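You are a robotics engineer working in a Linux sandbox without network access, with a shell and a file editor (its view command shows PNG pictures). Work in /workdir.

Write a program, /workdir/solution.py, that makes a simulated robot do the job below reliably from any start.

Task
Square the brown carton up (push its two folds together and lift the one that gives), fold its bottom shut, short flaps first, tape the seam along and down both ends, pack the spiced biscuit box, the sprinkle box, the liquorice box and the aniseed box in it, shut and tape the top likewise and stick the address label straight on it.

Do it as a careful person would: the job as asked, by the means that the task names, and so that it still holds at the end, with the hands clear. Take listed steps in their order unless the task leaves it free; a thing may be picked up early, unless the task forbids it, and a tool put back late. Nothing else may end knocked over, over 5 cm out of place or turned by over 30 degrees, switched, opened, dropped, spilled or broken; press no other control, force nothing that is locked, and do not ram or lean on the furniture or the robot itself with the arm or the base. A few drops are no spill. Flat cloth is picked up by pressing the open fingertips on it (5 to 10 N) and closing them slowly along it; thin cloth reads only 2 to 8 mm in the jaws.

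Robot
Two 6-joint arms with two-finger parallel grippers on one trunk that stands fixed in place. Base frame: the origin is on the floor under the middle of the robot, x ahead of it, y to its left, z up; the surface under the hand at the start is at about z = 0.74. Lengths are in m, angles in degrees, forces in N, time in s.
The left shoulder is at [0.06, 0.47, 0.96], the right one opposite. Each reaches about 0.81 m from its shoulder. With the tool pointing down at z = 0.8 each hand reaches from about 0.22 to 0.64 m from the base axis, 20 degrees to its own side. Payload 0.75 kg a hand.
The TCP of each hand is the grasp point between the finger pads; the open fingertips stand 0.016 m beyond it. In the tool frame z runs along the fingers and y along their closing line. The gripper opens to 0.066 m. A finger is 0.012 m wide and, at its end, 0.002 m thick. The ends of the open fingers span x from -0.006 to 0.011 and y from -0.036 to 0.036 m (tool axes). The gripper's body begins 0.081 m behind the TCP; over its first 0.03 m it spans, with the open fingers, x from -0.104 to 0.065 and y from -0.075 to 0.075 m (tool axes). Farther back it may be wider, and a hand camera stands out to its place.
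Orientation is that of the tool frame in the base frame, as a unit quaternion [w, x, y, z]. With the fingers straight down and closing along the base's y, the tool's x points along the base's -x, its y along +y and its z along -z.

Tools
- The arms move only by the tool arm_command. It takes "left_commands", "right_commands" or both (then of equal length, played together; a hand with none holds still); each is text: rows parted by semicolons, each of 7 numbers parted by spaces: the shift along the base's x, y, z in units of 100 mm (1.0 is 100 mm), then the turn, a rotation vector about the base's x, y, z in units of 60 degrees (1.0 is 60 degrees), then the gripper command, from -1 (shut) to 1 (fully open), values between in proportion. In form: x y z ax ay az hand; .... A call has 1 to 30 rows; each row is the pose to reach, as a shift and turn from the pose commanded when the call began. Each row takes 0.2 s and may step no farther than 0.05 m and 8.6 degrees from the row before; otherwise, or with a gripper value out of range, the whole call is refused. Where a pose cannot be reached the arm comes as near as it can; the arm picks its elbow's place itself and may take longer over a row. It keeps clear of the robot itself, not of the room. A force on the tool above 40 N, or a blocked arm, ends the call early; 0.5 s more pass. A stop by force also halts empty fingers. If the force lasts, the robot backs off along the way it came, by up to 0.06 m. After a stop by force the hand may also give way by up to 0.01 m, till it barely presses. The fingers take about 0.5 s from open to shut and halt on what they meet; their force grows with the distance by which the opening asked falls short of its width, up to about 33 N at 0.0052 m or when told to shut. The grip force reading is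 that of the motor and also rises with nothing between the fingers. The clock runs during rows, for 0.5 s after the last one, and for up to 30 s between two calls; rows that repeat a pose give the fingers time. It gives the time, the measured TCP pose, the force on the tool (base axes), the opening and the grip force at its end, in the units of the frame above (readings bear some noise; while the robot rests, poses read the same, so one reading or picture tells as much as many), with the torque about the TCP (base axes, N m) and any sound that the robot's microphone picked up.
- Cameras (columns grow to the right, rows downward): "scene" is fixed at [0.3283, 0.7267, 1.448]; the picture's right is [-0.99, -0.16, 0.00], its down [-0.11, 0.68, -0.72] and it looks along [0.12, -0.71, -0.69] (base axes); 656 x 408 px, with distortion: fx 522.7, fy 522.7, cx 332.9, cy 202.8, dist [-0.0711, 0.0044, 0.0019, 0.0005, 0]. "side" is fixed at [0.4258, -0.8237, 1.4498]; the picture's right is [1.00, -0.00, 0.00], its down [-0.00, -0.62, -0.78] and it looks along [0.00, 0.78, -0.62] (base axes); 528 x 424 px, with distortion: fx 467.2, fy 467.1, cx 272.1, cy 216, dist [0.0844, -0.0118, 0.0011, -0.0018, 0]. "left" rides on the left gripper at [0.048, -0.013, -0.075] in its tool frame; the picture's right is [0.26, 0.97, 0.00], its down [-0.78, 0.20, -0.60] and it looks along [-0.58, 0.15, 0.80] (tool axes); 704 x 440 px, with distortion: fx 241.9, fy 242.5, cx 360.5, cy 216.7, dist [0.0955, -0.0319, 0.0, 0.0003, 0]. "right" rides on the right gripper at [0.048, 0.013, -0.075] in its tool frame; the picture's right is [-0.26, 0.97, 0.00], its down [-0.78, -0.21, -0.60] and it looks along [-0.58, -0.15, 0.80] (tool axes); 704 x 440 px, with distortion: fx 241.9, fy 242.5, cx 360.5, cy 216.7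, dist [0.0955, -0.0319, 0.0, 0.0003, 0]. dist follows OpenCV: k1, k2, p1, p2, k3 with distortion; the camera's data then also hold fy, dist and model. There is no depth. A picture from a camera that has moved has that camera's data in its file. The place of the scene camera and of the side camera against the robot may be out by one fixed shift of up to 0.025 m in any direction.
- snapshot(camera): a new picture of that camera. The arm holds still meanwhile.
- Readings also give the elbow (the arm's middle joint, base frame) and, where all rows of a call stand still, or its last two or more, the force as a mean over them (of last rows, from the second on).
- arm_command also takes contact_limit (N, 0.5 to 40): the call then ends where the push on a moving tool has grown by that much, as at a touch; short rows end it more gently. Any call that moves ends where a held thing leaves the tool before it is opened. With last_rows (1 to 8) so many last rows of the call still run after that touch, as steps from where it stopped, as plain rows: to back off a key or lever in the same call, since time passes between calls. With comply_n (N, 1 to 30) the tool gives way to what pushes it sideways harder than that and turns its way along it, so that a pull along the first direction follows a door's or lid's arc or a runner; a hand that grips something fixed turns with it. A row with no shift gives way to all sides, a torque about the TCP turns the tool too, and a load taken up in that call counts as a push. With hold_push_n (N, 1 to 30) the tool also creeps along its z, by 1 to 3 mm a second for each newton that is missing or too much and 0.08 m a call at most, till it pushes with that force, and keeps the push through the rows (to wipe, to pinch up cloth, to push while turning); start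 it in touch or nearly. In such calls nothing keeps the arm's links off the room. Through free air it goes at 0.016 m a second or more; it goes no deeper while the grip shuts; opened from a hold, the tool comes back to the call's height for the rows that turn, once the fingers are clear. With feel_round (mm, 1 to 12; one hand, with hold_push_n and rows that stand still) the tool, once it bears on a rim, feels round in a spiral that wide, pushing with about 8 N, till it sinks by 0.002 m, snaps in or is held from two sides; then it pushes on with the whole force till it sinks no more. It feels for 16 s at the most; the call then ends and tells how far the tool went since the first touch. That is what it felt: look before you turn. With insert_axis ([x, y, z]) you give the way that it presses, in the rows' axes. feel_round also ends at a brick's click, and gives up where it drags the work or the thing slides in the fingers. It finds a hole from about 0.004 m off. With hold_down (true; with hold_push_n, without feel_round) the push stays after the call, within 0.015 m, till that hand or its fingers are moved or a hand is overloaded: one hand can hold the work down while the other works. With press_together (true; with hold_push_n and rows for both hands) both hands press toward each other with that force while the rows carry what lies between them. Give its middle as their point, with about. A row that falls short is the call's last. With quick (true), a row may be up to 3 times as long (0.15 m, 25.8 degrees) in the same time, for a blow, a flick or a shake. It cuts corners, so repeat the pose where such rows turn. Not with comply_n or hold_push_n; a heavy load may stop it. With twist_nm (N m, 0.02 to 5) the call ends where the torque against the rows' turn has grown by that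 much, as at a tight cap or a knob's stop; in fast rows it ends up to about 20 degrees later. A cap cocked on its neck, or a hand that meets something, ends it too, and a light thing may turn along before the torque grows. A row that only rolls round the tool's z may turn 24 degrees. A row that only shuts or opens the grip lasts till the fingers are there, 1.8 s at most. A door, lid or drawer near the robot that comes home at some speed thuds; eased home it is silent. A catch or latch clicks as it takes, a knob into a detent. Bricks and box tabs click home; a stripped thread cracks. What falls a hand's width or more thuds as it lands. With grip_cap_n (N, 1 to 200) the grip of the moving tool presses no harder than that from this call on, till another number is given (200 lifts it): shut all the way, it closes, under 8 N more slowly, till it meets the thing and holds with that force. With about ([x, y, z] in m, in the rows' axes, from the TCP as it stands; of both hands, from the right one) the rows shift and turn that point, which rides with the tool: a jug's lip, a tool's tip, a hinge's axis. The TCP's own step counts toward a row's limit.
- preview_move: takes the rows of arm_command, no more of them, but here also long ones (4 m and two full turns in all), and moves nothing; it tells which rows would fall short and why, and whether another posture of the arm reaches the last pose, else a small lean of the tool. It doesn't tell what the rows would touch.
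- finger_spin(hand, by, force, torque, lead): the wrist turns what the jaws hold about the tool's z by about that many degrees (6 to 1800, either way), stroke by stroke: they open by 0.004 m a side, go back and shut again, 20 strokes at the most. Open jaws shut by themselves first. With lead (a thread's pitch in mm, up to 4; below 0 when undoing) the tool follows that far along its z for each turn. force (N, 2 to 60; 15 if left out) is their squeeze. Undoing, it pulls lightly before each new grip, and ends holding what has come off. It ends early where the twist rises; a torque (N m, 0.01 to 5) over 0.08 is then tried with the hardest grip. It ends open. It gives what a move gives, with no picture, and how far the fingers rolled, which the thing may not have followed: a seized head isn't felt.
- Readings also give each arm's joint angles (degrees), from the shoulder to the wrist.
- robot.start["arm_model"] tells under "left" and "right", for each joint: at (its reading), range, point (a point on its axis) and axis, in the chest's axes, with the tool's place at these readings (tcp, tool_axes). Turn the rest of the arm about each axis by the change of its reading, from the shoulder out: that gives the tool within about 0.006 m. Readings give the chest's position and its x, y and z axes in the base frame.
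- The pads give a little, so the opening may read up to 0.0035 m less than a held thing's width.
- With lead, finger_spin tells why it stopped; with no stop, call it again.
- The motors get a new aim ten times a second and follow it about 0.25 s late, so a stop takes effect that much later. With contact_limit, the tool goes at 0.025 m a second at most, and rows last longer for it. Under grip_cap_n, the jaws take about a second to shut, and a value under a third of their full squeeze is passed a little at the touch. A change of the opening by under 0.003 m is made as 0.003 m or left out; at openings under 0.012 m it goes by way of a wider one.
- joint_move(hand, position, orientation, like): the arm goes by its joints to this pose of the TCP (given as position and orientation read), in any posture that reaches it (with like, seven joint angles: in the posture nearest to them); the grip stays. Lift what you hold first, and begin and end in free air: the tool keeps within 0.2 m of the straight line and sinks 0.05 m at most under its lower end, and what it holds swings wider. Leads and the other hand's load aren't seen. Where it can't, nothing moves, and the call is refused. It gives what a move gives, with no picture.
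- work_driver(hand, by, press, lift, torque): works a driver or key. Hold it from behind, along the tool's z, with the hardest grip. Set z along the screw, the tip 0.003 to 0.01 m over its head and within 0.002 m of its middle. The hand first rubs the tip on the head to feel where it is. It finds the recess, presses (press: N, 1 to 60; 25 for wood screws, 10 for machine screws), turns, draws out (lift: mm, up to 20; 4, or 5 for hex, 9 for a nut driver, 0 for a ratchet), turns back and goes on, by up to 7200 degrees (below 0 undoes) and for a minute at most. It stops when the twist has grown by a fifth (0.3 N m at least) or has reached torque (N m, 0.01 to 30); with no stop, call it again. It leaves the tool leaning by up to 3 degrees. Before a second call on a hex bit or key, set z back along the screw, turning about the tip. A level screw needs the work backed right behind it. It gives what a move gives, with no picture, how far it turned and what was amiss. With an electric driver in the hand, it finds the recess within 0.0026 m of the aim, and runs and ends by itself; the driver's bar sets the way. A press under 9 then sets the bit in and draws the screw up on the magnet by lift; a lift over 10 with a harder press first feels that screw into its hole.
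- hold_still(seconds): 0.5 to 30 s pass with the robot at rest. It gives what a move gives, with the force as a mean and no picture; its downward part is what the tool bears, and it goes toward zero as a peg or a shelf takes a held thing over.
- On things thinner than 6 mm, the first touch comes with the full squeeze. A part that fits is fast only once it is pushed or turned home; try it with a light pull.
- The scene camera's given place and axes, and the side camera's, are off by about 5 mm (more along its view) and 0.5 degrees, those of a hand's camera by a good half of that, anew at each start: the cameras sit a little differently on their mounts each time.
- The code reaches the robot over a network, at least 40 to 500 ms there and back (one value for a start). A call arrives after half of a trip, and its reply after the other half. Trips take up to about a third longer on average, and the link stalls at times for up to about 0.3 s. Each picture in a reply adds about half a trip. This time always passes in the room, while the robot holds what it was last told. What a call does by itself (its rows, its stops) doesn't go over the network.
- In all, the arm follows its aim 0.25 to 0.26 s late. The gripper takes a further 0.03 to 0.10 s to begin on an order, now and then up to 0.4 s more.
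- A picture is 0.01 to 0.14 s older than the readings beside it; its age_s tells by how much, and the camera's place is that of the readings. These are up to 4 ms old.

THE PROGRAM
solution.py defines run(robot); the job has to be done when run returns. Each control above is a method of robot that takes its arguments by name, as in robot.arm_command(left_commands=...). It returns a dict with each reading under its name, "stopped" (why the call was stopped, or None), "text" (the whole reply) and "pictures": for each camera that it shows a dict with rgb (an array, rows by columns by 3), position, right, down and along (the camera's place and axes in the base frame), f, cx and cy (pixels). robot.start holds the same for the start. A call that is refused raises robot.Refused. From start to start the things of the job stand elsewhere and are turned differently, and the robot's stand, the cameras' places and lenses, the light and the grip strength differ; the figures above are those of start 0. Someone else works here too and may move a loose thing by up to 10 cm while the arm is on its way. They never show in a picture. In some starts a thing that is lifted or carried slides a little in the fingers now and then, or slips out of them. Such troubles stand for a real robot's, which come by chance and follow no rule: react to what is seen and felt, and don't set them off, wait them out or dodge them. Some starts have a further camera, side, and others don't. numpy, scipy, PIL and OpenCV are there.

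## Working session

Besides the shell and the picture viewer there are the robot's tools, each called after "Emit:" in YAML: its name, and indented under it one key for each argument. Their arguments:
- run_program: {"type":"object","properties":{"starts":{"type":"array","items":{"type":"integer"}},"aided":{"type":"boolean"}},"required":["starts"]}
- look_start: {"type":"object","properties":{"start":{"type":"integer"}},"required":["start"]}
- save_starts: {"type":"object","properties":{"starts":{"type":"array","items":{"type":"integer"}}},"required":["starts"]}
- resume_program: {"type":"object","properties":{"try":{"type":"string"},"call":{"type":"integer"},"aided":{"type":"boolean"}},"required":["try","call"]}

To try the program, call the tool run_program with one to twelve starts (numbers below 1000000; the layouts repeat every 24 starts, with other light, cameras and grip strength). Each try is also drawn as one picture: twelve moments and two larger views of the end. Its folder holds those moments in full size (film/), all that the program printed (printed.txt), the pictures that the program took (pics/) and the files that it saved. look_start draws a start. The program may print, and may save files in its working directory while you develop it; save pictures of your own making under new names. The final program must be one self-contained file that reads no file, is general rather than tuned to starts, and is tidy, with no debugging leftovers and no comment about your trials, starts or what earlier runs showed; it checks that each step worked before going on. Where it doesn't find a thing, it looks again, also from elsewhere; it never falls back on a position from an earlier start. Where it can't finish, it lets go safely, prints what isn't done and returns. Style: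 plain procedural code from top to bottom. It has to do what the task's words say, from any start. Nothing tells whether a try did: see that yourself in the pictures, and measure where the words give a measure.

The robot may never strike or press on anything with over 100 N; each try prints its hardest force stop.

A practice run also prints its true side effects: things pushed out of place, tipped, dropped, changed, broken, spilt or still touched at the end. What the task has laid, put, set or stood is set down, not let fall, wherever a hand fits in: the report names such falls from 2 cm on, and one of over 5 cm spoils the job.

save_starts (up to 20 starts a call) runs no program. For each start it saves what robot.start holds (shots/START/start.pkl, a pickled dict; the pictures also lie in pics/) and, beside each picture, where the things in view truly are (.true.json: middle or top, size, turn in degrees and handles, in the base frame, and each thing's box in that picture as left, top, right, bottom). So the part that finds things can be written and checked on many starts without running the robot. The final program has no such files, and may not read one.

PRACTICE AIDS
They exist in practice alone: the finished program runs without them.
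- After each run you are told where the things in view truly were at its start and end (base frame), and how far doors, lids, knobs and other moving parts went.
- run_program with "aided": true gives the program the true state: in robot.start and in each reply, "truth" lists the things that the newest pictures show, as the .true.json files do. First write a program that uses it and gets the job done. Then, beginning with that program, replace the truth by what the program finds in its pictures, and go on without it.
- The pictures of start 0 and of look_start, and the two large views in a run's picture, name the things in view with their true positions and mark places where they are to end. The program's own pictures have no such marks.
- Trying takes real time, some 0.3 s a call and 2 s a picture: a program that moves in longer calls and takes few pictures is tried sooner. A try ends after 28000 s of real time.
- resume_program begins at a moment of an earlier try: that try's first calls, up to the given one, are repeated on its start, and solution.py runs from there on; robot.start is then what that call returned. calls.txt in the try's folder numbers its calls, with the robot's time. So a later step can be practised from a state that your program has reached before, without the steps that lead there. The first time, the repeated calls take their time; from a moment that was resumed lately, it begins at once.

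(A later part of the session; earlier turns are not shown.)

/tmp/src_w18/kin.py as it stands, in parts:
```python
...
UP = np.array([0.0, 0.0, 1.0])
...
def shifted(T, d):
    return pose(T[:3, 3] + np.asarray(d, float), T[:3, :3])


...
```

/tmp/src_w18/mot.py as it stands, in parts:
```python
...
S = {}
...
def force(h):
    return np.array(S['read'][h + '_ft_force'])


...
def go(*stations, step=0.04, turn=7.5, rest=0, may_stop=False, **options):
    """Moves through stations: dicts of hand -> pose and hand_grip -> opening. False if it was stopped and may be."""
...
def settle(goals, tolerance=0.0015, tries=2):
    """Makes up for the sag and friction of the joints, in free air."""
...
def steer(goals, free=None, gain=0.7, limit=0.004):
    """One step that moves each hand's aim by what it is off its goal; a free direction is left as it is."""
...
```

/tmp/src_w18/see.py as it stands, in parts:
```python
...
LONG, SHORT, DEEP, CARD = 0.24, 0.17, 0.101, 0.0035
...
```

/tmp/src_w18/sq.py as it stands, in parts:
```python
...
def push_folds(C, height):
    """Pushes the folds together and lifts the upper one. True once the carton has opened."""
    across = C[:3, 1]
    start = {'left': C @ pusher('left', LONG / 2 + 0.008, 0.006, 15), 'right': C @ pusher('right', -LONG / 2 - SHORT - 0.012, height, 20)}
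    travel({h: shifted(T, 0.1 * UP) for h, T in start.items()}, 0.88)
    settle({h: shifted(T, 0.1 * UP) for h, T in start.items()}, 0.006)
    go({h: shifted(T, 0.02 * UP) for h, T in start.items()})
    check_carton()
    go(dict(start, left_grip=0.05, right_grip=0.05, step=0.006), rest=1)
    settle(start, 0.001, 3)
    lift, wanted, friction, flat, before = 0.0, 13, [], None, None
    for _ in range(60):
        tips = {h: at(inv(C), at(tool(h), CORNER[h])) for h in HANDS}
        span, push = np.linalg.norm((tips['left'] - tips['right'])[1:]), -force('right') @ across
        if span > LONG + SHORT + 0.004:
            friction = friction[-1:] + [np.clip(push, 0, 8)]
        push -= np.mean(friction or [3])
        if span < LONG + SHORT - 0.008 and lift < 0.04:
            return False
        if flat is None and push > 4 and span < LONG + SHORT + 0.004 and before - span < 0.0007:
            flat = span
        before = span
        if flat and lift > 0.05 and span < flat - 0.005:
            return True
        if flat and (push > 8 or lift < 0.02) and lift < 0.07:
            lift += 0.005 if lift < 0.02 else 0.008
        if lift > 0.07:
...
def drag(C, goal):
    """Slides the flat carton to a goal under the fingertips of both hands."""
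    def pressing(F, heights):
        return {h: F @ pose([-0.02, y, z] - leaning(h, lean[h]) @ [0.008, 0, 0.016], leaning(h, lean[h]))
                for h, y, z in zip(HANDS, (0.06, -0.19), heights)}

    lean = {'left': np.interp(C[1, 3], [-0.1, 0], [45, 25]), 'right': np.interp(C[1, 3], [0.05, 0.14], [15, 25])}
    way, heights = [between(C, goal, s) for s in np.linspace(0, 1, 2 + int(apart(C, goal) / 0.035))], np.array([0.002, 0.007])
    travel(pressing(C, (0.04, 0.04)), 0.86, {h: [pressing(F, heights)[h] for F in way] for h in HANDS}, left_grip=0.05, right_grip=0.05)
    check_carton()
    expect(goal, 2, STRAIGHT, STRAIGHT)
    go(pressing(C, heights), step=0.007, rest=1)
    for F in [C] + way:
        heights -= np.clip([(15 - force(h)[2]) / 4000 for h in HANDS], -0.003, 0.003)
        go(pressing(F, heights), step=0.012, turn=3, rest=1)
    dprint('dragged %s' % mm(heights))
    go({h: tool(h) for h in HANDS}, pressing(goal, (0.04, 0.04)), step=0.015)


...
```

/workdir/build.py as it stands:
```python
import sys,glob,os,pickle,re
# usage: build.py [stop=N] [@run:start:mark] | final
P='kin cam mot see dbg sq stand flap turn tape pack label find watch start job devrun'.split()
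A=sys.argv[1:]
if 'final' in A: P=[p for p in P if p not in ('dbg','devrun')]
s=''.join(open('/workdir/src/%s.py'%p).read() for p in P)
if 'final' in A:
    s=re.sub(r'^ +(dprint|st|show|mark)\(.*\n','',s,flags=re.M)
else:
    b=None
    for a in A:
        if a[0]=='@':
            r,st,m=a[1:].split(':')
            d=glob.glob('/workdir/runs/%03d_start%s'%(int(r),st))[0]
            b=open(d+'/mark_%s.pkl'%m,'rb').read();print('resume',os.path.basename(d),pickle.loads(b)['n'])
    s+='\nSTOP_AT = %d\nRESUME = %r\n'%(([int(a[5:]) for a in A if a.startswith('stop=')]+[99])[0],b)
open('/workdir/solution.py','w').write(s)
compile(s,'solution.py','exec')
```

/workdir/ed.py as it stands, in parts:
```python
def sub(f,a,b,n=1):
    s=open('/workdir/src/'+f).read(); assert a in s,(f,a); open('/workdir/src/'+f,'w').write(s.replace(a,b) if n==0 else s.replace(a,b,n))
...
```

```bash
cd /workdir && cat src/mot.py; awk '/== 5 /{exit} {print}' runs/143_start1020/log.txt | cut -c1-200 | head -60
```

```text
# Moving the arms

HANDS = ('left', 'right')
OPEN, SHUT = 0.066, 0.0
STICKING = np.array([0.24, 0.42, 0.38, 0.15, 0.11, 0.28])
SAG = np.array([0.0, 2.2, 1.5, 2.5, 1.65, 0.0])
S = {}


def call(name, **args):
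    """One call to the robot; its readings are kept."""
    reply = getattr(S['robot'], name)(**args)
    if 'left_position' in reply:
        S['read'] = reply
    return reply


def read_pose(h):
    return pose(S['read'][h + '_position'], from_quat(S['read'][h + '_orientation']))


def read_joints(h):
    return np.delete(np.array(S['read'][h + '_joint angles']), 2)


def correction(h, q, offset):
    """From where the motors say a hand is to where it is. An offset holds six joint angles and the base's shift."""
    return shifted(fk(h, q + offset[:6]), offset[6:] / 1000) @ inv(fk(h, q))


def tool(h):
    return correction(h, read_joints(h), S['offset'][h]) @ read_pose(h)


def force(h):
    return np.array(S['read'][h + '_ft_force'])


def opening(h):
    return S['read'][h + '_grip_width']


def levers(h, q):
    """How far the TCP rises per radian of each joint."""
    z = fk(h, q)[2, 3]
    return np.array([fk(h, q + d)[2, 3] - z for d in np.eye(6) * 0.1]) / np.radians(0.1)


def postures(h, T):
    return ik(h, shifted(T, -S['offset'][h][6:] / 1000))


def reached(h, q):
    return shifted(fk(h, q), S['offset'][h][6:] / 1000)


def nearest_joints(h, T, near):
    """The joint angles for a pose that lie nearest to given ones, or None. A straight wrist keeps the roll that it has."""
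    q = min(postures(h, T), key=lambda q: np.abs(q - near).sum(), default=None)
    if q is not None and abs(q[4]) < 1:
        roll = near[3] - q[3]
        q[3:] = near[3], q[4] * np.cos(np.radians(roll)), (q[5] - roll + 180) % 360 - 180
    return q


def aim_here(h):
    S['aim'][h], S['q'][h] = tool(h), read_joints(h) + S['offset'][h][:6]


def holding_pose(h):
    """The commanded pose under which a free arm rests where it is."""
    return fk(h, read_joints(h) + SAG * levers(h, read_joints(h)))


def begin(robot):
    S.clear()
    S.update(robot=robot, read=robot.start, aim={}, sent={}, grip={}, q={}, lead={}, offset={}, mount={}, carried={})
    for h in HANDS:
        S['offset'][h], S['grip'][h], S['lead'][h] = np.zeros(9), OPEN, np.zeros(6)
        S['sent'][h] = holding_pose(h)
        aim_here(h)
    S['mount'] = {camera: np.zeros(6) for camera in robot.start['pictures']}


def with_allowance(h, T):
    """The pose to command so that the soft, sticky joints come to rest at T."""
    q = nearest_joints(h, within_reach(h, T, 0.601), S['q'][h])
    if q is None:
        return inv(correction(h, S['q'][h] - S['offset'][h][:6], S['offset'][h])) @ T
    S['lead'][h] = np.clip(S['lead'][h] + 2 * (q - S['q'][h]), -STICKING, STICKING)
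    S['q'][h] = q
    return fk(h, q - S['offset'][h][:6] + S['lead'][h] + SAG * levers(h, q))


def play(rows, **options):
    """Sends rows of (pose, opening) per hand. False if the motion was cut short."""
    count = len(next(iter(rows.values())))
    for first in range(0, count, 30):
        texts, sent = {}, {}
        for h, own in rows.items():
            A = B = S['sent'][h]
            lines = []
            for T, w in own[first:first + 30]:
                T = with_allowance(h, T)
                size = max(np.linalg.norm((T - B)[:3, 3]) / 0.0495, np.linalg.norm(rotvec(T[:3, :3] @ B[:3, :3].T)) / 8.5)
                B = between(B, T, 1 / max(size, 1.0))
                row = (*(10 * (B - A)[:3, 3]), *(rotvec(B[:3, :3] @ A[:3, :3].T) / 60), np.clip(w / 0.033 - 1, -1, 1))
                lines.append(' '.join('%.4f' % v for v in row))
            texts[h + '_commands'], sent[h] = ';'.join(lines), B
        reply = call('arm_command', **texts, **options)
        cut = bool(reply['stopped']) or 'out of reach' in reply['text'] and max(apart(T, read_pose(h)) for h, T in sent.items()) > 0.035
        for h, own in rows.items():
            S['aim'][h], S['grip'][h] = own[first:first + 30][-1]
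            S['sent'][h] = sent[h]
            q = nearest_joints(h, S['aim'][h], read_joints(h))
            S['q'][h] = S['q'][h] if q is None else q
            if cut:
                S['sent'][h] = read_pose(h) if reply['stopped'] else holding_pose(h)
                aim_here(h)
        if cut:
            return False
    return True


def go(*stations, step=0.04, turn=7.5, rest=0, may_stop=False, **options):
    """Moves through stations: dicts of hand -> pose and hand_grip -> opening. False if it was stopped and may be."""
    used = [h for h in HANDS if any(h in s or h + '_grip' in s for s in stations)]
    now = {h: (S['aim'][h], S['grip'][h]) for h in used}
    rows = {h: [] for h in used}
    for s in stations:
        goal = {h: (s.get(h, now[h][0]), s.get(h + '_grip', now[h][1])) for h in used}
        n = s.get('rows', 1)
        for h in used:
            A, B = now[h][0], goal[h][0]
            n = max(n, np.linalg.norm(B[:3, 3] - A[:3, 3]) / s.get('step', step),
                    np.linalg.norm(rotvec(B[:3, :3] @ A[:3, :3].T)) / s.get('turn', turn))
        n = int(np.ceil(n - 1e-6))
        for h in used:
            rows[h] += [(between(now[h][0], goal[h][0], k / n), goal[h][1]) for k in range(1, n + 1)]
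        now = goal
    for h in used:
        rows[h] += [now[h]] * rest
    done = play(rows, **options)
    if not done and not may_stop:
        raise RuntimeError('a move was cut short: %s' % (S['read']['stopped'] or 'out of reach'))
    return done


def leeway(h, q, poses):
    """The least room to the joints' ends and to a straight wrist while an arm follows poses from the angles q."""
    least, A = 30.0, reached(h, q)
    for B in poses:
        for s in (0.25, 0.5, 0.75, 1):
            q, before = nearest_joints(h, between(A, B, s), q), q
            if q is None or np.abs(q - before).max() > 60:
                return -1.0
            least = min(least, (q - JOINT_LO).min(), (JOINT_HI - q).min(), abs(q[4]))
        A = B
    return least


def posture(h, T, ahead=()):
    """The best joint angles for a pose from which further poses are to follow, or None. A wrist that needs no flip is preferred."""
    return max(postures(h, T), key=lambda q: min(leeway(h, q, [T, *ahead]), 12) + 1.5 * np.sign(q[4]), default=None)


def within_reach(h, T, reach=0.582):
    """The pose, drawn toward the shoulder as far as is needed."""
    wrist = T[:3, 3] - T[:3, 2] * HAND - SHOULDER[h] - S['offset'][h][6:] / 1000
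    spare = np.sqrt(max(reach ** 2 - wrist[2] ** 2, 0.01)) / np.linalg.norm(wrist[:2])
    return shifted(T, min(spare - 1, 0) * wrist * [1, 1, 0])


def raised(h, T, height):
    return within_reach(h, shifted(T, max(height - T[2, 3], 0) * UP)) if T[2, 3] < height else T


def lifted(h, q, height):
    """Joint angles with the shoulder raised until the hand is at least at a height."""
    for _ in range(2):
        q = q - np.eye(6)[1] * np.clip(np.degrees((reached(h, q)[2, 3] - height) / min(levers(h, q)[1], -0.1)), 0, 30)
    return q


def swing(ends, height):
    """Stations along which arms go from one set of joint angles to another."""
    n = 1
    for h, (a, b) in ends.items():
        way = [fk(h, lifted(h, a + (b - a) * s, height)) for s in np.linspace(0, 1, 9)]
        n = max(n, np.abs(b - a).max() / 12)
        for A, B in zip(way, way[1:]):
            n = max(n, 8 * np.linalg.norm((B - A)[:3, 3]) / 0.04, 8 * np.linalg.norm(rotvec(B[:3, :3] @ A[:3, :3].T)) / 7.5)
    return [{'step': 0.05, 'turn': 8.5, **{h: reached(h, lifted(h, a + (b - a) * s, height)) for h, (a, b) in ends.items()}}
            for s in np.linspace(0, 1, int(np.ceil(n)) + 1)[1:]]


def above(h, q, height):
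    """The joint angles after a hand has risen to a height: straight up, or by the shoulder where the wrist would balk."""
    up = raised(h, reached(h, q), height)
    if leeway(h, q, [up]) > np.clip(leeway(h, q, [reached(h, q)]) - 1, 0, 10):
        return nearest_joints(h, up, q)
    return np.clip(lifted(h, q, height), JOINT_LO + 2, JOINT_HI - 2)


def route(joints, height):
    """Stations that lift hands to a height and swing them there to over given joint angles."""
    up, ends, flips = {}, {}, []
    for h, q in joints.items():
        a, b = above(h, S['q'][h], height), above(h, q, height)
        up[h], ends[h] = reached(h, a), (a, b)
        if a[4] * b[4] < 0:
            before, after = a + (b - a) * a[4] / (a[4] - b[4]) + np.outer([14, -14], np.eye(6)[4]) * np.sign(a[4])
            flips += swing({h: (a, before)}, height) + swing({h: (before, after)}, height)
            ends[h] = after, b
    return [up, *flips, *swing(ends, height)]


def crowding(h, stations):
    """By how much an arm and its load come nearer to the larger things on their way than is safe, or than they are at its ends."""
    poses = [S['aim'][h]] + [s[h] for s in stations if h in s]
    load = S['carried'][h]['points'] if h in S['carried'] else np.zeros((0, 3))
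    clouds = [np.vstack([arm_points(h, T), at(T, load)]) for A, B in zip(poses, poses[1:]) for T in (A, between(A, B, 0.5), B)]
    gaps = [[distance_to(solid, points).min() for points in clouds] for solid in obstacles()]
    return sum(max(min(0.025, d[0] - 0.005, d[-1] - 0.005) - min(d), 0) for d in gaps)


def travel(goals, height, ahead=None, **last):
    """Takes hands to their goals by way of a height, or of a greater one where that is needed to keep clear."""
    joints = {h: posture(h, T, (ahead or {}).get(h, ())) for h, T in goals.items()}
    if any(q is None for q in joints.values()):
        raise RuntimeError('a place is out of reach')
    routes = []
    for extra in (0, 0.05, 0.1, 0.16, 0.22):
        stations = route(joints, height + extra) + [dict(goals, step=0.025, **last)]
        crowded = sum(crowding(h, stations) for h in goals)
        routes.append((crowded + 0.02 * extra, extra, stations))
        if not crowded:
            break
    go(*min(routes)[2], rest=1)


def untwist(h):
    """Rolls a straight wrist back and bends it a little, by its joints, since rows can only bend it the way that it is rolled."""
    q = read_joints(h)
    if abs(q[4]) < 7:
        q[3:] = 0, 12, np.clip((q[3] + q[5] + 180) % 360 - 180, -170, 170)
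        q = lifted(h, q, tool(h)[2, 3] + 0.005)
        S['sent'][h] = T = fk(h, q)
        x, y, z, w = Rot.from_matrix(T[:3, :3]).as_quat()
        call('joint_move', hand=h, position=T[:3, 3].tolist(), orientation=[w, x, y, z], like=np.insert(q, 2, 0).tolist())
        aim_here(h)


def backed(T, distance):
    return shifted(T, -distance * T[:3, 2])


def grasp(h, T, width):
    """Goes on to a pose with open fingers and shuts them there."""
    go({h + '_grip': 0.05, 'rows': 2}, {h: T}, step=0.015, rest=1)
    settle({h: T})
    go({h + '_grip': SHUT, 'rows': 4})
    dprint('grasp %.1f' % (opening(h) * 1000))
    check_grip(h, width)


def holds(h, width):
    return max(width - 0.005, 0.0005) < opening(h) < width + 0.005


def check_grip(h, width):
    if not holds(h, width):
        raise RuntimeError('the %s hand does not hold what it should' % h)


def release(h, distance=0.05, gap=0.04):
    go({h + '_grip': gap, 'rows': 3}, {h: backed(S['aim'][h], distance)}, step=0.02)


def settle(goals, tolerance=0.0015, tries=2):
    """Makes up for the sag and friction of the joints, in free air."""
    for _ in range(tries):
        if max(np.linalg.norm((T - tool(h))[:3, 3]) for h, T in goals.items()) < tolerance:
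            return
        for h in goals:
            shift, turn = (tool(h) - S['aim'][h])[:3, 3], tool(h)[:3, :3] @ S['aim'][h][:3, :3].T
            if np.linalg.norm(shift) > 0.008 or np.linalg.norm(rotvec(turn)) > 2.5:
                S['sent'][h] = pose(S['sent'][h][:3, 3] + shift, turn @ S['sent'][h][:3, :3])
                aim_here(h)
        go(steer(goals, gain=0.9, limit=0.05), rest=1)


def press_down(h, T, newtons):
    """Sinks a hand toward a pose under the surface until it pushes with a force."""
    for _ in range(10):
        if force(h)[2] > newtons and tool(h)[2, 3] < T[2, 3] + 0.014:
            return
        go(steer({h: T}, limit=0.006), rest=1)


def camera_pose(view, offset, mount):
    T = view['read'] @ small_pose(mount)
    return T if offset is None else correction(view['camera'], view['q'], offset) @ T


def look(camera):
    view = make_view(call('snapshot', camera=camera)['pictures'][camera])
    view.update(camera=camera, read=view['T'])
    if camera in HANDS:
        view.update(q=read_joints(camera), opening=opening(camera), tool=read_pose(camera))
    view['T'] = camera_pose(view, S['offset'].get(camera), S['mount'][camera])
    return view


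def look_round():
    return [look(camera) for camera in S['mount']]


def steer(goals, free=None, gain=0.7, limit=0.004):
    """One step that moves each hand's aim by what it is off its goal; a free direction is left as it is."""
    station = {}
    for h, T in goals.items():
        miss = T[:3, 3] - tool(h)[:3, 3]
        if free is not None:
            miss -= free * (miss @ free)
        turn = np.clip(rotvec(T[:3, :3] @ tool(h)[:3, :3].T) * gain, -700 * limit, 700 * limit)
        A = S['aim'][h]
        station[h] = pose(A[:3, 3] + np.clip(gain * miss, -limit, limit), cv2.Rodrigues(np.radians(turn))[0] @ A[:3, :3])
    return station
0 == 0 find the things t=0
26   agree [46, 102, 104, 143, 93, 96, 87, 98, 57, 74, 102, 115, 52, 74, 49, 75, 104, 104] | C[286 -36 742] y-90 t0 w2 L0 R-0~ F0 B0~ F[-8  6 -1][-7 -3 -3]
26   gauge -3 -2 -0.9
31   bare [0. 0. 0. 0.] | C[286 -36 742] y-90 t0 w2~ L0~ R-0 F0~ B0 F[ 6 -4  0][5 3 0]
35 == 1 make room round the spiced biscuit box t=47
35 == 2 make room round the sprinkle box t=47
40   box sprinkle box left 0.96 3 | C[286 -36 742] y-90 t0 w2 L0 R-0~ F0 B0~ F[1 1 3][1 1 1]
44   gripped 54.3 8.8 | C[286 -36 742] y-90 t0 w2 L0 R-0~ F0 B0~ F[0 0 6][ 2  1 -1]
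49 == 3 make room round the liquorice box t=98
54   box liquorice box left 0.92 8 | C[286 -36 742] y-90 t0 w2 L0~ R-0~ F0~ B0~ F[ 0 -1  2][1 0 0]
58   gripped 49.4 8.8 | C[286 -36 742] y-90 t0 w2 L0~ R-0~ F0~ B0~ F[0 0 5][ 1  0 -1]
63 == 4 make room round the aniseed box t=122
68   box aniseed box left 0.86 9 | C[286 -36 742] y-90 t0 w2 L0~ R-0~ F0~ B0~ F[ 0 -1  2][1 1 0]
72   gripped 44.3 9.0 | C[286 -36 742] y-90 t0 w2 L0~ R-0~ F0~ B0~ F[-4  5  2][ 1 -1  0]
```

```bash
cd /workdir && awk '/== 6 /{f=1} /== 9 /{f=0} f && !/^[0-9]+ +\. /' runs/143_start1016/log.txt | cut -c1-210 | head -70; cat src/flap.py
```

```text
126 == 6 stand the carton on end t=210
131   bare [0. 0. 0. 0.] | C[365 -132 742] y-90 t0 w81 L0 R-0 F0 B0 F[-3  2 -1][0 1 1]
132   flap 3.1 | C[354 -120 748] y-92 t5 w76 L0 R-0 F0 B-15 F[-2  2 -2][ 0 -1 -2]
139   watch q0.94 tall [345 -92] y17 a-10 [ 5 -1  4  2] ERR -4 1 y-0.1 | C[263 -105 876] y-73 t90 w79 L0 R-0 F-0 B-1 F[-1  0 -3][7 0 3]
139 == 7 fold the bottom shut t=234
144   bare [0. 0. 0. 0.] | C[263 -105 876] y-73 t90 w79 L0 R-0 F-0 B-1 F[ 1 -1  2][0 0 3]
148   grasp 2.5 | C[263 -101 876] y-73 t90 w79 L-0 R-0 F3 B-1 F[0 1 4][1 0 2]
149   STOP stopped in row 15 (right hand): the arm was blocked; the commanded pose is now the measured one
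149 Trouble: a move was cut short: stopped in row 15 (right hand): the arm was blocked; the commanded pose is now the measured one
160   watch q0.96 tall [370 -66] y18 a-14 [ 3 -1  3  3] ERR -3 1 y-1.0 | C[286 -74 876] y-71 t90 w74 L-1 R1 F1 B-1 F[-6  3 -4][-6  0 -3]
165   bare [0. 0. 0. 0.] | C[286 -74 876] y-71 t90 w74 L-1 R1 F1 B-1 F[ 0 -1  3][1 0 2]
169   grasp 3.4 | C[281 -41 900] y-65 t89 w93 L29 R1 F4 B-1 F[ 0  0 13][0 1 3]
170   first | C[287 -38 900] y-64 t90 w92 L28 R2 F4 B-1 F[ 1  1 13][  1 -14  15]
171   R90 | C[294 -34 899] y-63 t90 w90 L28 R2 F3 B-1 F[ 4  0 13][ -5 -15  19]
172   Rmax | C[274 -17 876] y-71 t90 w91 L25 R14 F2 B-1 F[0 1 4][3 6 7]
174   Rrest | C[269 -12 876] y-72 t90 w90 L25 R7 F1 B-1 F[ 3 -6  0][4 5 1]
179   watch q0.96 tall [389 34] y2 a-0 [ 6 -1 -3 11] ERR -5 -3 y-0.0 | C[307 34 876] y-88 t90 w89 L25 R7 F2 B-1 F[-6  2 -3][3 1 0]
184   bare [0. 0. 0. 0.] | C[307 34 876] y-88 t90 w89 L25 R7 F2 B-1 F[2 1 2][1 1 1]
188   grasp 2.8 | C[315 30 876] y-90 t90 w89 L25 R6 F2 B-1 F[0 0 2][0 0 5]
189   L | C[322 26 876] y-92 t90 w72 L26 R6 F-7 B-1 F[-2 11 26][5 1 1]
190   near | C[351 29 876] y-86 t91 w64 L26 R7 F-10 B-3 F[3 5 2][-10  -8  28]
194   STOP stopped in row 5 (right hand): the held thing left the tool; the commanded pose is now the measured one
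194 Trouble: a move was cut short: stopped in row 5 (right hand): the held thing left the tool; the commanded pose is now the measured one
205   watch q0.97 tall [416 -29] y3 a-10 [-3 -1 -6  6] ERR -3 -0 y-0.2 | C[333 -18 876] y-87 t90 w79 L28 R5 F-4 B-3 F[-2  0 -1][-6 -2 -4]
211   bare [0. 0. 0. 0.] | C[333 -18 876] y-87 t90 w79 L28 R5 F-4 B-3 F[ 0 -1  2][4 2 1]
212   caged right 1.0 | C[333 -36 876] y-93 t90 w94 L28 R5 F-0 B-2 F[-4  5  0][10  4 -1]
213   shoved | C[276 -112 876] y-84 t90 w95 L28 R5 F0 B-2 F[-1  7 -1][ 8  4 -1]
219   watch q0.95 tall [358 -93] y5 a6 [ 1 -2 31  7] ERR -3 2 y-0.4 | C[276 -112 876] y-84 t90 w95 L28 R5 F0 B-2 F[-4  2 -1][ 6 -1  2]
224   bare [0. 0. 0. 0.] | C[276 -112 876] y-84 t90 w95 L28 R5 F0 B-2 F[ 1 -2  3][2 0 2]
227   grasp 2.5 | C[277 -114 877] y-84 t90 w89 L39 R5 F1 B-2 F[-1  2  0][-1  0  1]
228   first | C[277 -114 876] y-84 t90 w90 L36 R60 F1 B-2 F[-2  4  0][-3 -7  1]
229   R90 | C[278 -114 876] y-84 t90 w92 L34 R76 F1 B-2 F[-1  4  1][-4 -7  1]
230   Rmax | C[274 -116 877] y-86 t90 w91 L34 R171 F-0 B-2 F[0 1 0][ 4  8 -1]
232   Rrest | C[288 -112 876] y-88 t90 w91 L29 R96 F-1 B-2 F[ 3 -5  1][4 3 0]
237   watch q0.97 tall [371 -105] y1 a2 [ 0 -2 32 85] ERR -3 1 y-0.6 | C[288 -112 876] y-88 t90 w91 L29 R96 F-1 B-2 F[-6  2 -3][-5  1 -5]
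242   bare [0. 0. 0. 0.] | C[288 -112 876] y-88 t90 w91 L29 R96 F-1 B-2 F[ 1 -1  2][2 0 4]
245   grasp 2.5 | C[288 -112 876] y-89 t90 w88 L29 R96 F-0 B-2 F[ 1 -1  3][0 2 3]
246   L | C[287 -112 876] y-89 t90 w88 L87 R96 F-3 B-2 F[ 2 -2  6][2 4 0]
247   L | C[287 -112 876] y-89 t90 w88 L100 R96 F-3 B-2 F[-4  4  5][3 1 1]
248   near | C[289 -112 876] y-89 t90 w88 L102 R96 F48 B-2 F[-3  2  4][-5 -2  4]
249 Trouble: a place is out of reach
260   watch q0.91 tall [393 -124] y11 a2 [24 -3 86 -9] ERR -3 1 y0.8 | C[312 -146 876] y-80 t90 w91 L80 R95 F22 B-2 F[-1  1  0][-6  0 -2]
265   bare [0. 0. 0. 0.] | C[312 -146 876] y-80 t90 w91 L80 R95 F22 B-2 F[-10   7   0][1 0 2]
266   caged left 1.0 | C[313 -143 876] y-80 t90 w91 L80 R95 F22 B-2 F[-8 10  0][-5 -4  0]
267   shoved | C[273 -125 877] y-75 t90 w91 L80 R95 F22 B-2 F[ 6 -5 -1][ 4  1 -2]
273   watch q0.96 tall [349 -97] y16 a2 [23 -3 85 81] ERR -4 1 y-0.2 | C[271 -126 876] y-74 t90 w91 L80 R95 F22 B-2 F[ 6 -5  3][-5  0 -3]
278   bare [0. 0. 0. 0.] | C[271 -126 876] y-74 t90 w91 L80 R95 F22 B-2 F[0 0 2][1 0 1]
282   grasp 2.5 | C[271 -126 877] y-74 t90 w91 L80 R95 F22 B-2 F[-1  0  2][-1 -2  0]
283   L | C[269 -126 876] y-74 t90 w92 L94 R95 F23 B-2 F[-1 -1  4][ 1 -2  7]
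284   L | C[269 -126 876] y-74 t90 w92 L102 R95 F23 B-2 F[-1 -1  5][ 2 -2  7]
285   near | C[269 -126 876] y-74 t90 w92 L103 R95 F49 B-2 F[-1 -1  5][-6 -3  4]
289   far 28 1 31 | C[257 -135 876] y-66 t90 w91 L87 R95 F50 B38 F[ 9  0 15][-7 -3  2]
292   far -16 -1 11 | C[256 -136 876] y-64 t90 w90 L89 R95 F50 B85 F[0 0 7][-3  0  2]
297   both | C[259 -133 876] y-64 t90 w89 L90 R95 F90 B90 F[ 0  2 11][-1  1  8]
299   rest | C[256 -138 876] y-62 t90 w90 L88 R95 F52 B53 F[ 0  1 -3][4 2 0]
304   watch q0.96 tall [327 -95] y29 a-0 [55 55 83 83] ERR -5 -0 y0.8 | C[256 -138 876] y-62 t90 w90 L88 R95 F52 B53 F[ 1  0 -3][-5  0 -3]
304 == 8 tape the bottom t=538
309   bare [0. 0. 0. 0.] | C[256 -138 876] y-62 t90 w90 L88 R95 F52 B53 F[ 0 -1  2][1 0 3]
310   caged left 1.0 | C[255 -135 876] y-61 t90 w89 L88 R95 F52 B53 F[-3  6  0][-4 -4 -1]
311   shoved | C[328 -163 876] y-43 t90 w89 L88 R95 F52 B53 F[ 4 -3 -1][-6 -2 -1]
317   watch q0.95 tall [381 -98] y48 a-1 [54 54 78 80] ERR -6 0 y-0.1 | C[328 -163 876] y-42 t90 w89 L88 R95 F52 B53 F[-6  2 -3][-7  0 -2]
322   search tape gun 0.97 | C[328 -163 876] y-42 t90 w89 L88 R95 F52 B53 F[-3  2 -2][5 0 1]
327   gun 0.98 4 | C[328 -163 876] y-42 t90 w89 L88 R95~ F52 B53 F[-3  2 -1][2 0 2]
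332   grasp 21.6 | C[328 -163 876] y-42 t90 w89 L88 R95~ F52 B53 F[-2  2 -2][ 0 -1  0]
339   gun 0.98 10 | C[328 -163 876] y-42 t90 w89 L88 R95~ F52 B53 F[-1  1  0][ 1 -1  2]
343   grasp 21.8 | C[328 -163 876] y-42 t90 w89 L88 R95~ F52 B53 F[-2  0 -1][0 0 0]
348   held 0.78 | C[328 -163 876] y-42 t90 w89 L88 R95 F52 B53 F[ 1 -2  2][-7 -3 -8]
352   bare [0. 0. 0. 0.] | C[328 -163 876] y-42 t90 w89 L88 R95 F52 B53 F[ 1 -2  2][-7 -3 -8]
357   astride | C[328 -163 876] y-42 t90 w89 L89 R95 F66 B68 F[ 1 -1  5][-4 -2 -5]
365   pressed | C[327 -163 876] y-42 t90 w89 L90 R95 F90 B90 F[-3  5 17][-3  0 -5]


# Folding the flaps

RIM, FLAP, TOP = DEEP / 2, 0.0868, 0.0525
OUT = {h: np.array([0, -m, 0]) for h, m in MIRROR.items()}


def leaning(h, lean):
    """A hand leaning toward its own end of the carton, with its fingers closing across the carton."""
    a = np.radians(lean)
    return frame(-OUT[h] * np.sin(a) - UP * np.cos(a), x=OUT[h])


def on_short_flap(h, E, angle, across, r, lean, aside=0):
    """Shut fingertips on the outside of the short flap at a hand's own end of the carton E."""
    a, M = np.radians(angle), ry(np.radians(aside)) @ leaning(h, lean)
    p = [across, 0, RIM - CARD] + OUT[h] * (LONG / 2 - r * np.sin(a) + CARD * np.cos(a)) + UP * (r * np.cos(a) + CARD * np.sin(a))
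    return E @ pose(p - M @ [np.interp(angle + lean, [85, 95], [-0.003, 0.008]), 0, 0.016], M)


def holding_near_flap(h, E, angle=0):
    hinge = E @ pose([-SHORT / 2 - CARD / 2, 0, RIM], ry(np.radians(angle)))
    return hinge @ pose(0.08 * OUT[h] + (FLAP - 0.014) * UP, leaning(h, 40))


def on_long_flap(h, E, angle, side):
    """Shut fingertips on the outside of the near (side: -1) or far (1) long flap of the carton E."""
    a, M = np.radians(angle), leaning(h, 40)
    p = 0.06 * OUT[h] + [side * (SHORT / 2 - 0.07 * np.sin(a) + CARD * np.cos(a)), 0, RIM + 0.07 * np.cos(a) + CARD * np.sin(a)]
    return E @ pose(p - M @ [0.008, 0, 0.016], M)


def overbend_right_flap(E, angle):
    """While the left hand holds the near flap, the right one bends its short flap so far in that it stays down."""
    hold, high = holding_near_flap('left', E, angle), E[2, 3] + RIM + FLAP + 0.04
    deep = [on_short_flap('right', E, a, 0, np.interp(a, [90, 150], [0.068, 0.06]), np.interp(a, [60, 175], [25, -12]))
            for a in range(-25, 166, 10)]
    if E[2, 3] == TALL:
        # The open tube folds flat under a push anywhere but beside the held wall.
        first = [on_short_flap('right', E, a, np.interp(a, [5, 45], [-0.064, -0.072]), 0.068, 25, 20)
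                 for a in (*range(-25, 66, 10), 45, 25, 10)]
    else:
        # Long flaps that lean inward would catch the short ones.
        first = [on_long_flap('right', E, a, 1) for a in (55, 0, -22, 0)]
        first[0] = shifted(first[0], 0.06 * UP)
    travel({'left': backed(hold, 0.05), 'right': first[0]}, high, {'left': [hold], 'right': first + deep}, right_grip=SHUT)
    check_carton()
    grasp('left', hold, CARD)
    if E[2, 3] == TALL:
        go(*[{'right': T} for T in first[:-3]], step=0.012)
        dprint('first')
        go(*[{'right': T} for T in first[-3:] + deep[4:-8]], step=0.012)
    else:
        go({'left': holding_near_flap('left', E, -10), 'right': shifted(first[0], -0.03 * UP)},
           *[{'right': T} for T in first[1:]], step=0.012)
        dprint('splayed')
        travel({'right': deep[0]}, high, {'right': deep})
        go(*[{'right': T} for T in deep[:-8]], step=0.012)
    dprint('R90')
    further = E[:3, :3] @ OUT['right'] * (0.024 if E[2, 3] == TALL else 0.012)
    go(*[{'right': T} for T in deep[-8:]], {'right': shifted(deep[-1], further)}, step=0.012, rest=8, contact_limit=28)
    dprint('Rmax')
    go(*[{'right': T} for T in deep[:-12:-1]], {'left': hold}, step=0.015)
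    release('left')
    dprint('Rrest')


def fold_far_flap(E, high):
    """The left fingertips lay the far flap down while the right hand holds the near one. Gives their way."""
    angles = range(-45, 96, 10)
    arc = [on_long_flap('left', E, a, 1) for a in angles]
    travel({'left': arc[0]}, high, {'left': arc})
    far = []
    for lead in (0.02, 0.032, 0.04):
        back = far[:3:-1]
        # The aim runs ahead since the arms give sideways. Drawing the wall along keeps its flap off the edge of a short one.
        far = [shifted(T, np.interp(a, [-5, 25, 65, 95], [0, -lead, -lead, 0.012 - lead]) * E[:3, 0]
                       + np.interp(a, [-5, 35, 75], [-0.005, 0.01, 0]) * E[:3, 1]) for T, a in zip(arc, angles)]
        go(*[{'left': T} for T in back + far[3:10]], step=0.01)
        go(*[{'left': T} for T in far[10:]], step=0.01, rest=1)
        dprint('far %s' % mm(at(inv(E), tool('left')[:3, 3]) - at(inv(E), arc[-1][:3, 3])))
        if np.linalg.norm((tool('left') - arc[-1])[:3, 3]) < 0.025:
            break
    return far


def fold_the_rest(E, angle):
    """The left hand holds its short flap down until the near long flap lies over it; then the far flap follows."""
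    high = E[2, 3] + RIM + FLAP + 0.04
    aside = angle if angle > 15 else -3 if E[2, 3] == TALL else -10
    near = [holding_near_flap('right', E, a) for a in np.linspace(aside, 50, 6)]
    hold = holding_near_flap('right', E, angle)
    short = [on_short_flap('left', E, a, 0.03, np.interp(a, [30, 90], [0.065, 0.05]), np.interp(a, [0, 80], [30, 45]))
             for a in range(-25, 106, 10)]
    travel({'left': short[0], 'right': backed(hold, 0.05)}, high, {'left': short, 'right': near}, left_grip=SHUT)
    check_carton()
    grasp('right', hold, CARD)
    expect(E, 0, [50, 50, 85, 85], STRAIGHT if E[2, 3] == TALL else FOLDED)
    go({'right': near[0], 'turn': 4}, *[{'left': T} for T in short], step=0.01, rest=1)
    dprint('L')
    for _ in range(4):
        if tool('left')[2, 3] > short[-2][2, 3] and force('left')[2] < 22:
            go(steer({'left': short[-1]}, limit=0.006), rest=1)
            dprint('L')
    go(*[{'right': T} for T in near], turn=4, rest=1)
    dprint('near')
    go({'left': backed(short[-1], 0.07)})
    far = fold_far_flap(E, high)
    go({'right': holding_near_flap('right', E, 20)}, turn=5)
    release('right', gap=0.03)
    last = [on_long_flap('right', E, a, -1) for a in range(5, 96, 10)]
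    travel({'right': last[0]}, high, {'right': last}, right_grip=SHUT)
    go(*[{'right': T} for T in last], step=0.01, rest=2)
    go({'left': shifted(far[-1], -0.01 * UP)}, rest=1)
    dprint('both')
    # Card that is held down for a while springs back less.
    call('hold_still', seconds=10)
    go(*[{'left': far[k - 1], 'right': last[k - 1]} for k in range(-1, -7, -1)], step=0.015)
    dprint('rest')


def fold_flaps():
    """Folds the upper flaps, the short ones first, until the long ones stay half shut over them."""
    E, shear, flaps = watch()
    if min(flaps[:2]) > 32 and sum(flaps[:2]) > 80:
        return True
    if not bring_to('fold' if E[2, 3] == TALL else 'pack', 0.045):
        return False
    if max(flaps[:2]) < 12:
        E = E @ pose(SHORT / 2 * (np.eye(3) - rz(np.radians(shear)))[:, 0])
        overbend_right_flap(E, max(flaps[0], -20))
        expect(E, 0, [flaps[0], flaps[1], flaps[2], 85], STRAIGHT if E[2, 3] == TALL else FOLDED)
        E, _, flaps = watch()
    fold_the_rest(E, np.clip(flaps[0], -20, 50))
    return False
```

```bash
cd /workdir && awk '/== 5 /{f=1} /== 6 /{f=0} f' runs/143_start1013/log.txt | cut -c1-150 | head -70
```

```text
81 == 5 square the carton up t=165
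86   watch q0.98 lying [372 -19] y8 a4 [ 2  1 -2  6] ERR -0 3 y0.2 | C[377 -22 742] y-82 t0 w2 L0~ R-0~ F0~ B0~ F[ 3 -2  1][2 1 2]
91   bare [0. 0. 0. 0.] | C[377 -22 742] y-82 t0 w2 L0 R-0 F0 B0 F[ 0 -1  3][2 1 2]
97   dragged -6 5 | C[381 30 742] y-88 t0 w2 L0 R-0 F0 B0 F[ 2 -7  9][ 0 -8 12]
103   watch q0.97 lying [377 33] y2 a4 [ 2  0 -2  5] ERR 1 3 y-0.4 | C[381 31 742] y-88 t0 w2 L0~ R-0 F0~ B0~ F[ 0 -1 -2][ 0  1 -3]
110   bare [0. 0. 0. 0.] | C[381 31 742] y-88 t0 w2 L0 R-0 F0 B0~ F[ 0 -1  1][1 0 1]
115    . 0 430.6 0 w 2 F[-3  3  2][-2 -1 -1]
116    . 0 427.3 -0 w 2 F[-3  4  1][-3 -1  0]
117    . 0 422.8 -0 w 2 F[-4  5  3][ 0 -1  0]
118    . 0 416.4 0 w 2 F[-3  4 10][-3 -2  1]
119    . 0 415.0 1 w 2 F[1 0 2][-4 -3  2]
120    . 0 414.0 0 w 2 F[-1  2  5][-4 -2  3]
121    . 0 411.5 -0 w 2 F[0 2 9][-1 -4  1]
122    . 0 409.9 1 w 2 F[2 2 8][-2 -5  3]
123    . 0 409.6 2 w 2 F[3 2 7][-3 -4  1]
124    . 0 409.7 2 w 2 F[2 2 7][-4 -5  2]
125    . 0 409.6 3 w 2 F[1 3 7][-3 -7  3]
126    . 5 409.2 5 w 2 F[-2  8  8][-1 -7 -5]
127    . 10 409.4 5 w 2 F[-3  3  2][ 0  0 -3]
127 Trouble: the carton did not open
138   watch q0.98 lying [376 31] y2 a4 [ 2  0 -2  6] ERR 1 4 y-0.2 | C[380 28 742] y-88 t0 w2 L0~ R-0~ F0~ B0~ F[-6  2 -1][-7 -1 -2]
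144   bare [0. 0. 0. 0.] | C[380 28 742] y-88 t0 w2 L0 R-0 F0~ B0 F[1 0 2][-1 -1  1]
149    . 0 431.5 -1 w 2 F[-3  2  3][ 1  0 -2]
150    . 0 427.1 0 w 2 F[-4  3  2][-2 -1 -1]
151    . 0 421.7 0 w 2 F[-4  6  6][-2 -1  1]
152    . 0 417.6 -0 w 2 F[-4  6  7][-4 -1  2]
153    . 0 415.5 0 w 2 F[-3  5  3][-3 -2  2]
154    . 0 413.4 1 w 2 F[2 3 7][-3 -4  3]
155    . 0 409.5 3 w 2 F[-1  2  9][-2 -4  1]
156    . 0 410.2 3 w 2 F[-1  2  5][-2 -3  0]
157    . 0 410.1 2 w 2 F[0 3 7][ 0 -4 -2]
158    . 0 409.4 3 w 2 F[-1  4  9][ 0 -4 -3]
159    . 0 409.3 3 w 2 F[3 2 6][ 1 -4 -3]
160    . 0 409.8 3 w 2 F[2 3 8][ 0 -6 -3]
161    . 5 409.7 5 w 3 F[3 5 7][ 3 -7 -4]
162    . 10 408.9 6 w 3 F[3 5 8][ 1 -9 -4]
163    . 15 409.1 8 w 6 F[-1  9  8][ 2 -8 -3]
164    . 20 408.5 7 w 8 F[-1 10  8][  2 -10  -4]
165    . 28 408.2 9 w 10 F[-3 12  6][  0 -12  -3]
166    . 36 407.5 11 w 13 F[-5 13 10][ 1 -9 -3]
167    . 36 406.5 8 w 14 F[-4 13  7][ -1 -11  -3]
168    . 44 406.2 10 w 16 F[-5 15  9][  0 -11  -2]
169    . 52 405.6 10 w 19 F[-6 15  7][ -1 -10  -2]
170   half | C[380 35 743] y-88 t1 w50 L0 R-0 F0 B0~ F[ 4  1 -4][-4 -9  3]
173   103 | C[359 -89 747] y-89 t3 w102 L0 R-0 F0~ B0 F[1 2 0][-3 -5 18]
175   142 | C[361 -99 742] y-89 t0 w135 L0 R-0 F0 B0 F[ 0 -1 -4][-1 -7 30]
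183   watch q0.84 lying [351 -130] y2 a83 [-3 -4 -2  1] ERR 1 -2 y0.3 | C[354 -127 742] y-89 t0 w82 L0 R-0 F0~ B0 F[-6  4 -1][-3  0 -1]
```

```bash
cd /workdir && python3 - <<'E'
from ed import *
sub('sq.py','''    go(dict(start, left_grip=0.05, right_grip=0.05, step=0.006), rest=1)
    settle(start, 0.001, 3)
''','''    go(dict(start, left=shifted(start['left'], 0.004 * UP), left_grip=0.05, right_grip=0.05, step=0.006), rest=1)
    for _ in range(4):
        station = steer(start, gain=0.9, limit=0.005)
        station['left'][2, 3] = max(station['left'][2, 3], S['aim']['left'][2, 3] + (force('left')[2] - 12) / 3000)
        go(station, rest=1)
''')
sub('sq.py','''        if span < LONG + SHORT - 0.008 and lift < 0.04:
''','''        if span < (flat or LONG + SHORT - 0.006) - 0.008 and lift < 0.04:
''')
sub('sq.py','np.array([0.002, 0.007])','np.array([0.008, 0.011])')
sub('sq.py','for F in [C] + way:','for F in [C] * 3 + way:')
E
cp src/flap.py /tmp/flap_keep.py
python3 build.py @143:1020:5; cat xb.py; sed -n 1,60p src/dbg.py
```

```text
resume 143_start1020 77
# experiment build: python3 xb.py file.py [@run:start:mark] ; file.py defines run(robot) or exp()
import sys,subprocess
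subprocess.run(['python3','build.py']+sys.argv[2:])
s=open('solution.py').read()+'\n'+open(sys.argv[1]).read()+'''
def run(robot):
    begin(robot)
    for t in robot.start.get('truth', []) or []: TR[t['name']] = dict(t, t=0)
    if RESUME is not None:
        old = pickle.loads(RESUME)
        S.update(old['S']); NCALL[0] = old['n']
        for k, v in old['TR'].items(): TR.setdefault(k, v)
    try: exp()
    except Exception: print(traceback.format_exc()); _print('crash')
    keep()
'''
open('solution.py','w').write(s);compile(s,'s','exec')


# ---- development only ----
import pickle, os, sys, traceback, time as _time
np.set_printoptions(precision=3, suppress=True, linewidth=200)
TR = {}
NCALL = [0]
_LOG = open('log.txt', 'w')
_print = print
def print(*a):
    _print(NCALL[0], *a, file=_LOG, flush=True)
_call = call
def call(name, **args):
    r = _call(name, **args)
    NCALL[0] += 1
    if r.get('heard') and any(k not in ('rip', 'snap') for k in str(r['heard']).replace(',', ' ').split()): print('  heard', r['heard'])
    if name in ('arm_command', 'joint_move'):
        if r['stopped']: print('  STOP', r['stopped'][:110])
        for l in r['text'].split('\n'):
            if not any(l.startswith(k) for k in ('stop', 'heard', 'time', 'left_', 'right_', 'chest', 'left joints', 'right joints')): print('  TEXT', l[:200], *[(read_joints(h).round(), S['q'][h].round()) for h in HANDS if h in l])
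    for t in r.get('truth', []) or []:
        o = TR.get(t['name'])
        if o and 'centre' in t and ('box' in t['name'] or t['name'] in ('brown carton', 'blue tape gun', 'label feeder')):
            d = np.linalg.norm(np.subtract(o['centre'], t['centre']))
            if d > 0.008 and t['name'].split()[-2] not in S.get('what', '') and not ('tape' in t['name'] and 'tape' in S.get('what', '')) and (t['name'] != 'brown carton' or 'room' in S.get('what', '') or 'find' in S.get('what', '')):
                print('  MOVED since', o['t'], t['name'][:14], o['centre'], t['centre'], o['yaw'], t['yaw'])
        TR[t['name']] = dict(t, t=NCALL[0])
    return r
def mark(name):
    pickle.dump({'S': {k: v for k, v in S.items() if k not in ('robot', 'read', 'views', 'watched', 'carried')}, 'n': NCALL[0], 'TR': TR}, open('mark_%s.pkl' % name, 'wb'))
def ang(n):
    t = TR.get('brown carton ' + n)
    return '?' if t is None else '%.0f' % t['now'] + ('' if t['t'] == NCALL[0] else '~')
def mm(v): return ' '.join('%.0f' % x for x in np.array(v) * 1000)
def fl():
    if 'brown carton' not in TR: return ''
    c = TR['brown carton']
    return 'C[%s] y%.0f t%.0f w%s ' % (mm(c['centre']), c['yaw'], c['tilt'], ang('left wall')) + ' '.join(k + ang(s + ' ' + S.get('end', 'bottom') + ' flap') for k, s in zip('LRFB', ('left', 'right', 'front', 'back')))
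def ff(): return 'F%s%s' % (force('left').round().astype(int), force('right').round().astype(int))
def dprint(n): print(' ', n, '|', fl(), ff())
def show(n, quiet=0): print('   .', n, 'w', ang('left wall'), ff())
def gauged(p): return at(S.get('gauge', np.eye(4)), p)
def st(aim):
    s = ''
    g = TR.get('blue tape gun')
    if g and g['t'] == NCALL[0]:
        c = gauged(g['centre']); T = tool('right') @ inv(ON_HANDLE)
        d = unit(c - gauged(g['handles'][0])); Z = unit(T[:3, 2] - d * (d @ T[:3, 2]))
        G = pose(c, frame(Z, x=rot(Z, -np.degrees(np.arctan2(0.0175, 0.0935))) @ d))
        s = mm(at(inv(S['E']), at(G, ROLLER)) - [0, 0, TOP])
    print('   .', mm(aim), '|', mm(roller(S['E'], tool('right'))), '|', s, '|', mm(TR['brown carton']['centre'][:2]) if TR else '', 'F%.0f' % force('right')[2], 'M%.2f' % (np.array(S['read']['right_ft_torque']) @ S['E'][:3, 0]), S['read'].get('heard') or '')
KEEP = []
_look = look
def look(c):
    v = _look(c)
    KEEP.append(dict({k: x for k, x in v.items() if k != 'rgb'}, TR=dict(TR), n=NCALL[0], tag=S.get('what'), maybe=list(S.get('maybe', [])), gauge=S.get('gauge')))
    return v
def keep(): pickle.dump(KEEP, open('views.pkl', 'wb'))
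def rot(axis, deg):
    return cv2.Rodrigues(unit(axis) * np.radians(deg))[0]
```

```bash
cd /workdir && python3 build.py stop=7 @143:1020:5
```

```text
resume 143_start1020 77
```

Emit:
resume_program:
  try: "143_start1020"
  call: 77
  aided: true

```text
start 1020: the program ran to its end; ended at 901 s after 538 calls; force stops 7, the hardest at 45 N; side effects: none; picture: runs/144_start1020/film.png
truly, at the start (base frame, m): brown carton middle [0.286, -0.036, 0.742], turned -90.0 degrees; spiced biscuit box middle [0.284, 0.355, 0.76], turned -101.0 degrees; brown carton inside top [0.241, -0.036, 0.828], turned -90.0 degrees; sprinkle box middle [0.309, 0.18, 0.76], turned 111.0 degrees; liquorice box middle [0.524, 0.142, 0.755], turned -66.0 degrees; aniseed box middle [0.502, 0.004, 0.756], turned -58.0 degrees; address label middle [0.641, -0.363, 0.815], turned -111.0 degrees; brown carton front top flap middle [0.38, -0.037, 0.742], turned to 0.0 degrees (shut 90.0, open 0.0); brown carton left top flap middle [0.376, -0.001, 0.749], turned to 0.0 degrees (shut 90.0, open 0.0); brown carton back top flap middle [0.379, -0.206, 0.752], turned to 0.0 degrees (shut 90.0, open 0.0); brown carton left wall middle [0.286, -0.001, 0.749], turned to 2.0 degrees (shut 90.0, open 0.0); brown carton back wall middle [0.285, -0.206, 0.752], turned to 178.0 degrees (shut 90.0, open 0.0); brown carton right wall middle [0.285, -0.241, 0.745], turned to 2.0 degrees (shut 90.0, open 0.0); brown carton front bottom flap middle [0.192, -0.036, 0.742], turned to 0.0 degrees (shut 90.0, open 0.0); brown carton left bottom flap middle [0.196, -0.001, 0.749], turned to 0.0 degrees (shut 90.0, open 0.0); brown carton back bottom flap middle [0.192, -0.206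, 0.752], turned to 0.0 degrees (shut 90.0, open 0.0)
truly, at the end (base frame, m): brown carton middle [0.397, 0.022, 0.742], turned -88.0 degrees; spiced biscuit box middle [0.284, 0.355, 0.76], turned -101.0 degrees; brown carton inside top [0.352, 0.02, 0.828], turned -88.0 degrees; sprinkle box middle [0.429, 0.325, 0.76], turned 158.0 degrees; liquorice box middle [0.467, 0.427, 0.755], turned -6.0 degrees; aniseed box middle [0.545, 0.287, 0.756], turned 69.0 degrees; address label middle [0.641, -0.363, 0.815], turned -111.0 degrees; blue tape gun middle [0.351, -0.428, 0.769], turned -27.0 degrees; brown carton right bottom flap middle [0.314, -0.186, 0.751], turned to -0.1 degrees (shut 90.0, open 0.0); brown carton back bottom flap middle [0.309, -0.151, 0.764], turned to 0.0 degrees (shut 90.0, open 0.0); brown carton right wall middle [0.404, -0.183, 0.751], turned to 6.1 degrees (shut 90.0, open 0.0); brown carton back wall middle [0.403, -0.147, 0.764], turned to 173.9 degrees (shut 90.0, open 0.0); brown carton right top flap middle [0.494, -0.18, 0.751], turned to -0.1 degrees (shut 90.0, open 0.0); brown carton back top flap middle [0.496, -0.144, 0.764], turned to 0.0 degrees (shut 90.0, open 0.0); brown carton left wall middle [0.395, 0.057, 0.755], turned to 6.1 degrees (shut 90.0, open 0.0); brown carton left bottom flap middle [0.305, 0.054, 0.755], turned to 0.0 degrees (shut 90.0, open 0.0)
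truly, parts that move: brown carton front top flap turns from 90 (shut) to 0 (open) degrees: 0 at the start, 0 to 0.5 on the way, 0.5 at the end; brown carton left top flap turns from 90 (shut) to 0 (open) degrees: 0 at the start, 0 to 0 on the way, 0 at the end; brown carton back top flap turns from 90 (shut) to 0 (open) degrees: 0 at the start, 0 to 0 on the way, 0 at the end; brown carton left wall turns from 90 (shut) to 0 (open) degrees: 2 at the start, 2 to 50 on the way, 6.1 at the end; brown carton back wall turns from 90 (shut) to 0 (open) degrees: 178 at the start, 130 to 178 on the way, 173.9 at the end; brown carton right wall turns from 90 (shut) to 0 (open) degrees: 2 at the start, 2 to 48.7 on the way, 6.1 at the end; brown carton front bottom flap turns from 90 (shut) to 0 (open) degrees: 0 at the start, 0 to 0.2 on the way, 0.2 at the end; brown carton left bottom flap turns from 90 (shut) to 0 (open) degrees: 0 at the start, 0 to 0 on the way, 0 at the end
NOT DONE square the carton up
```

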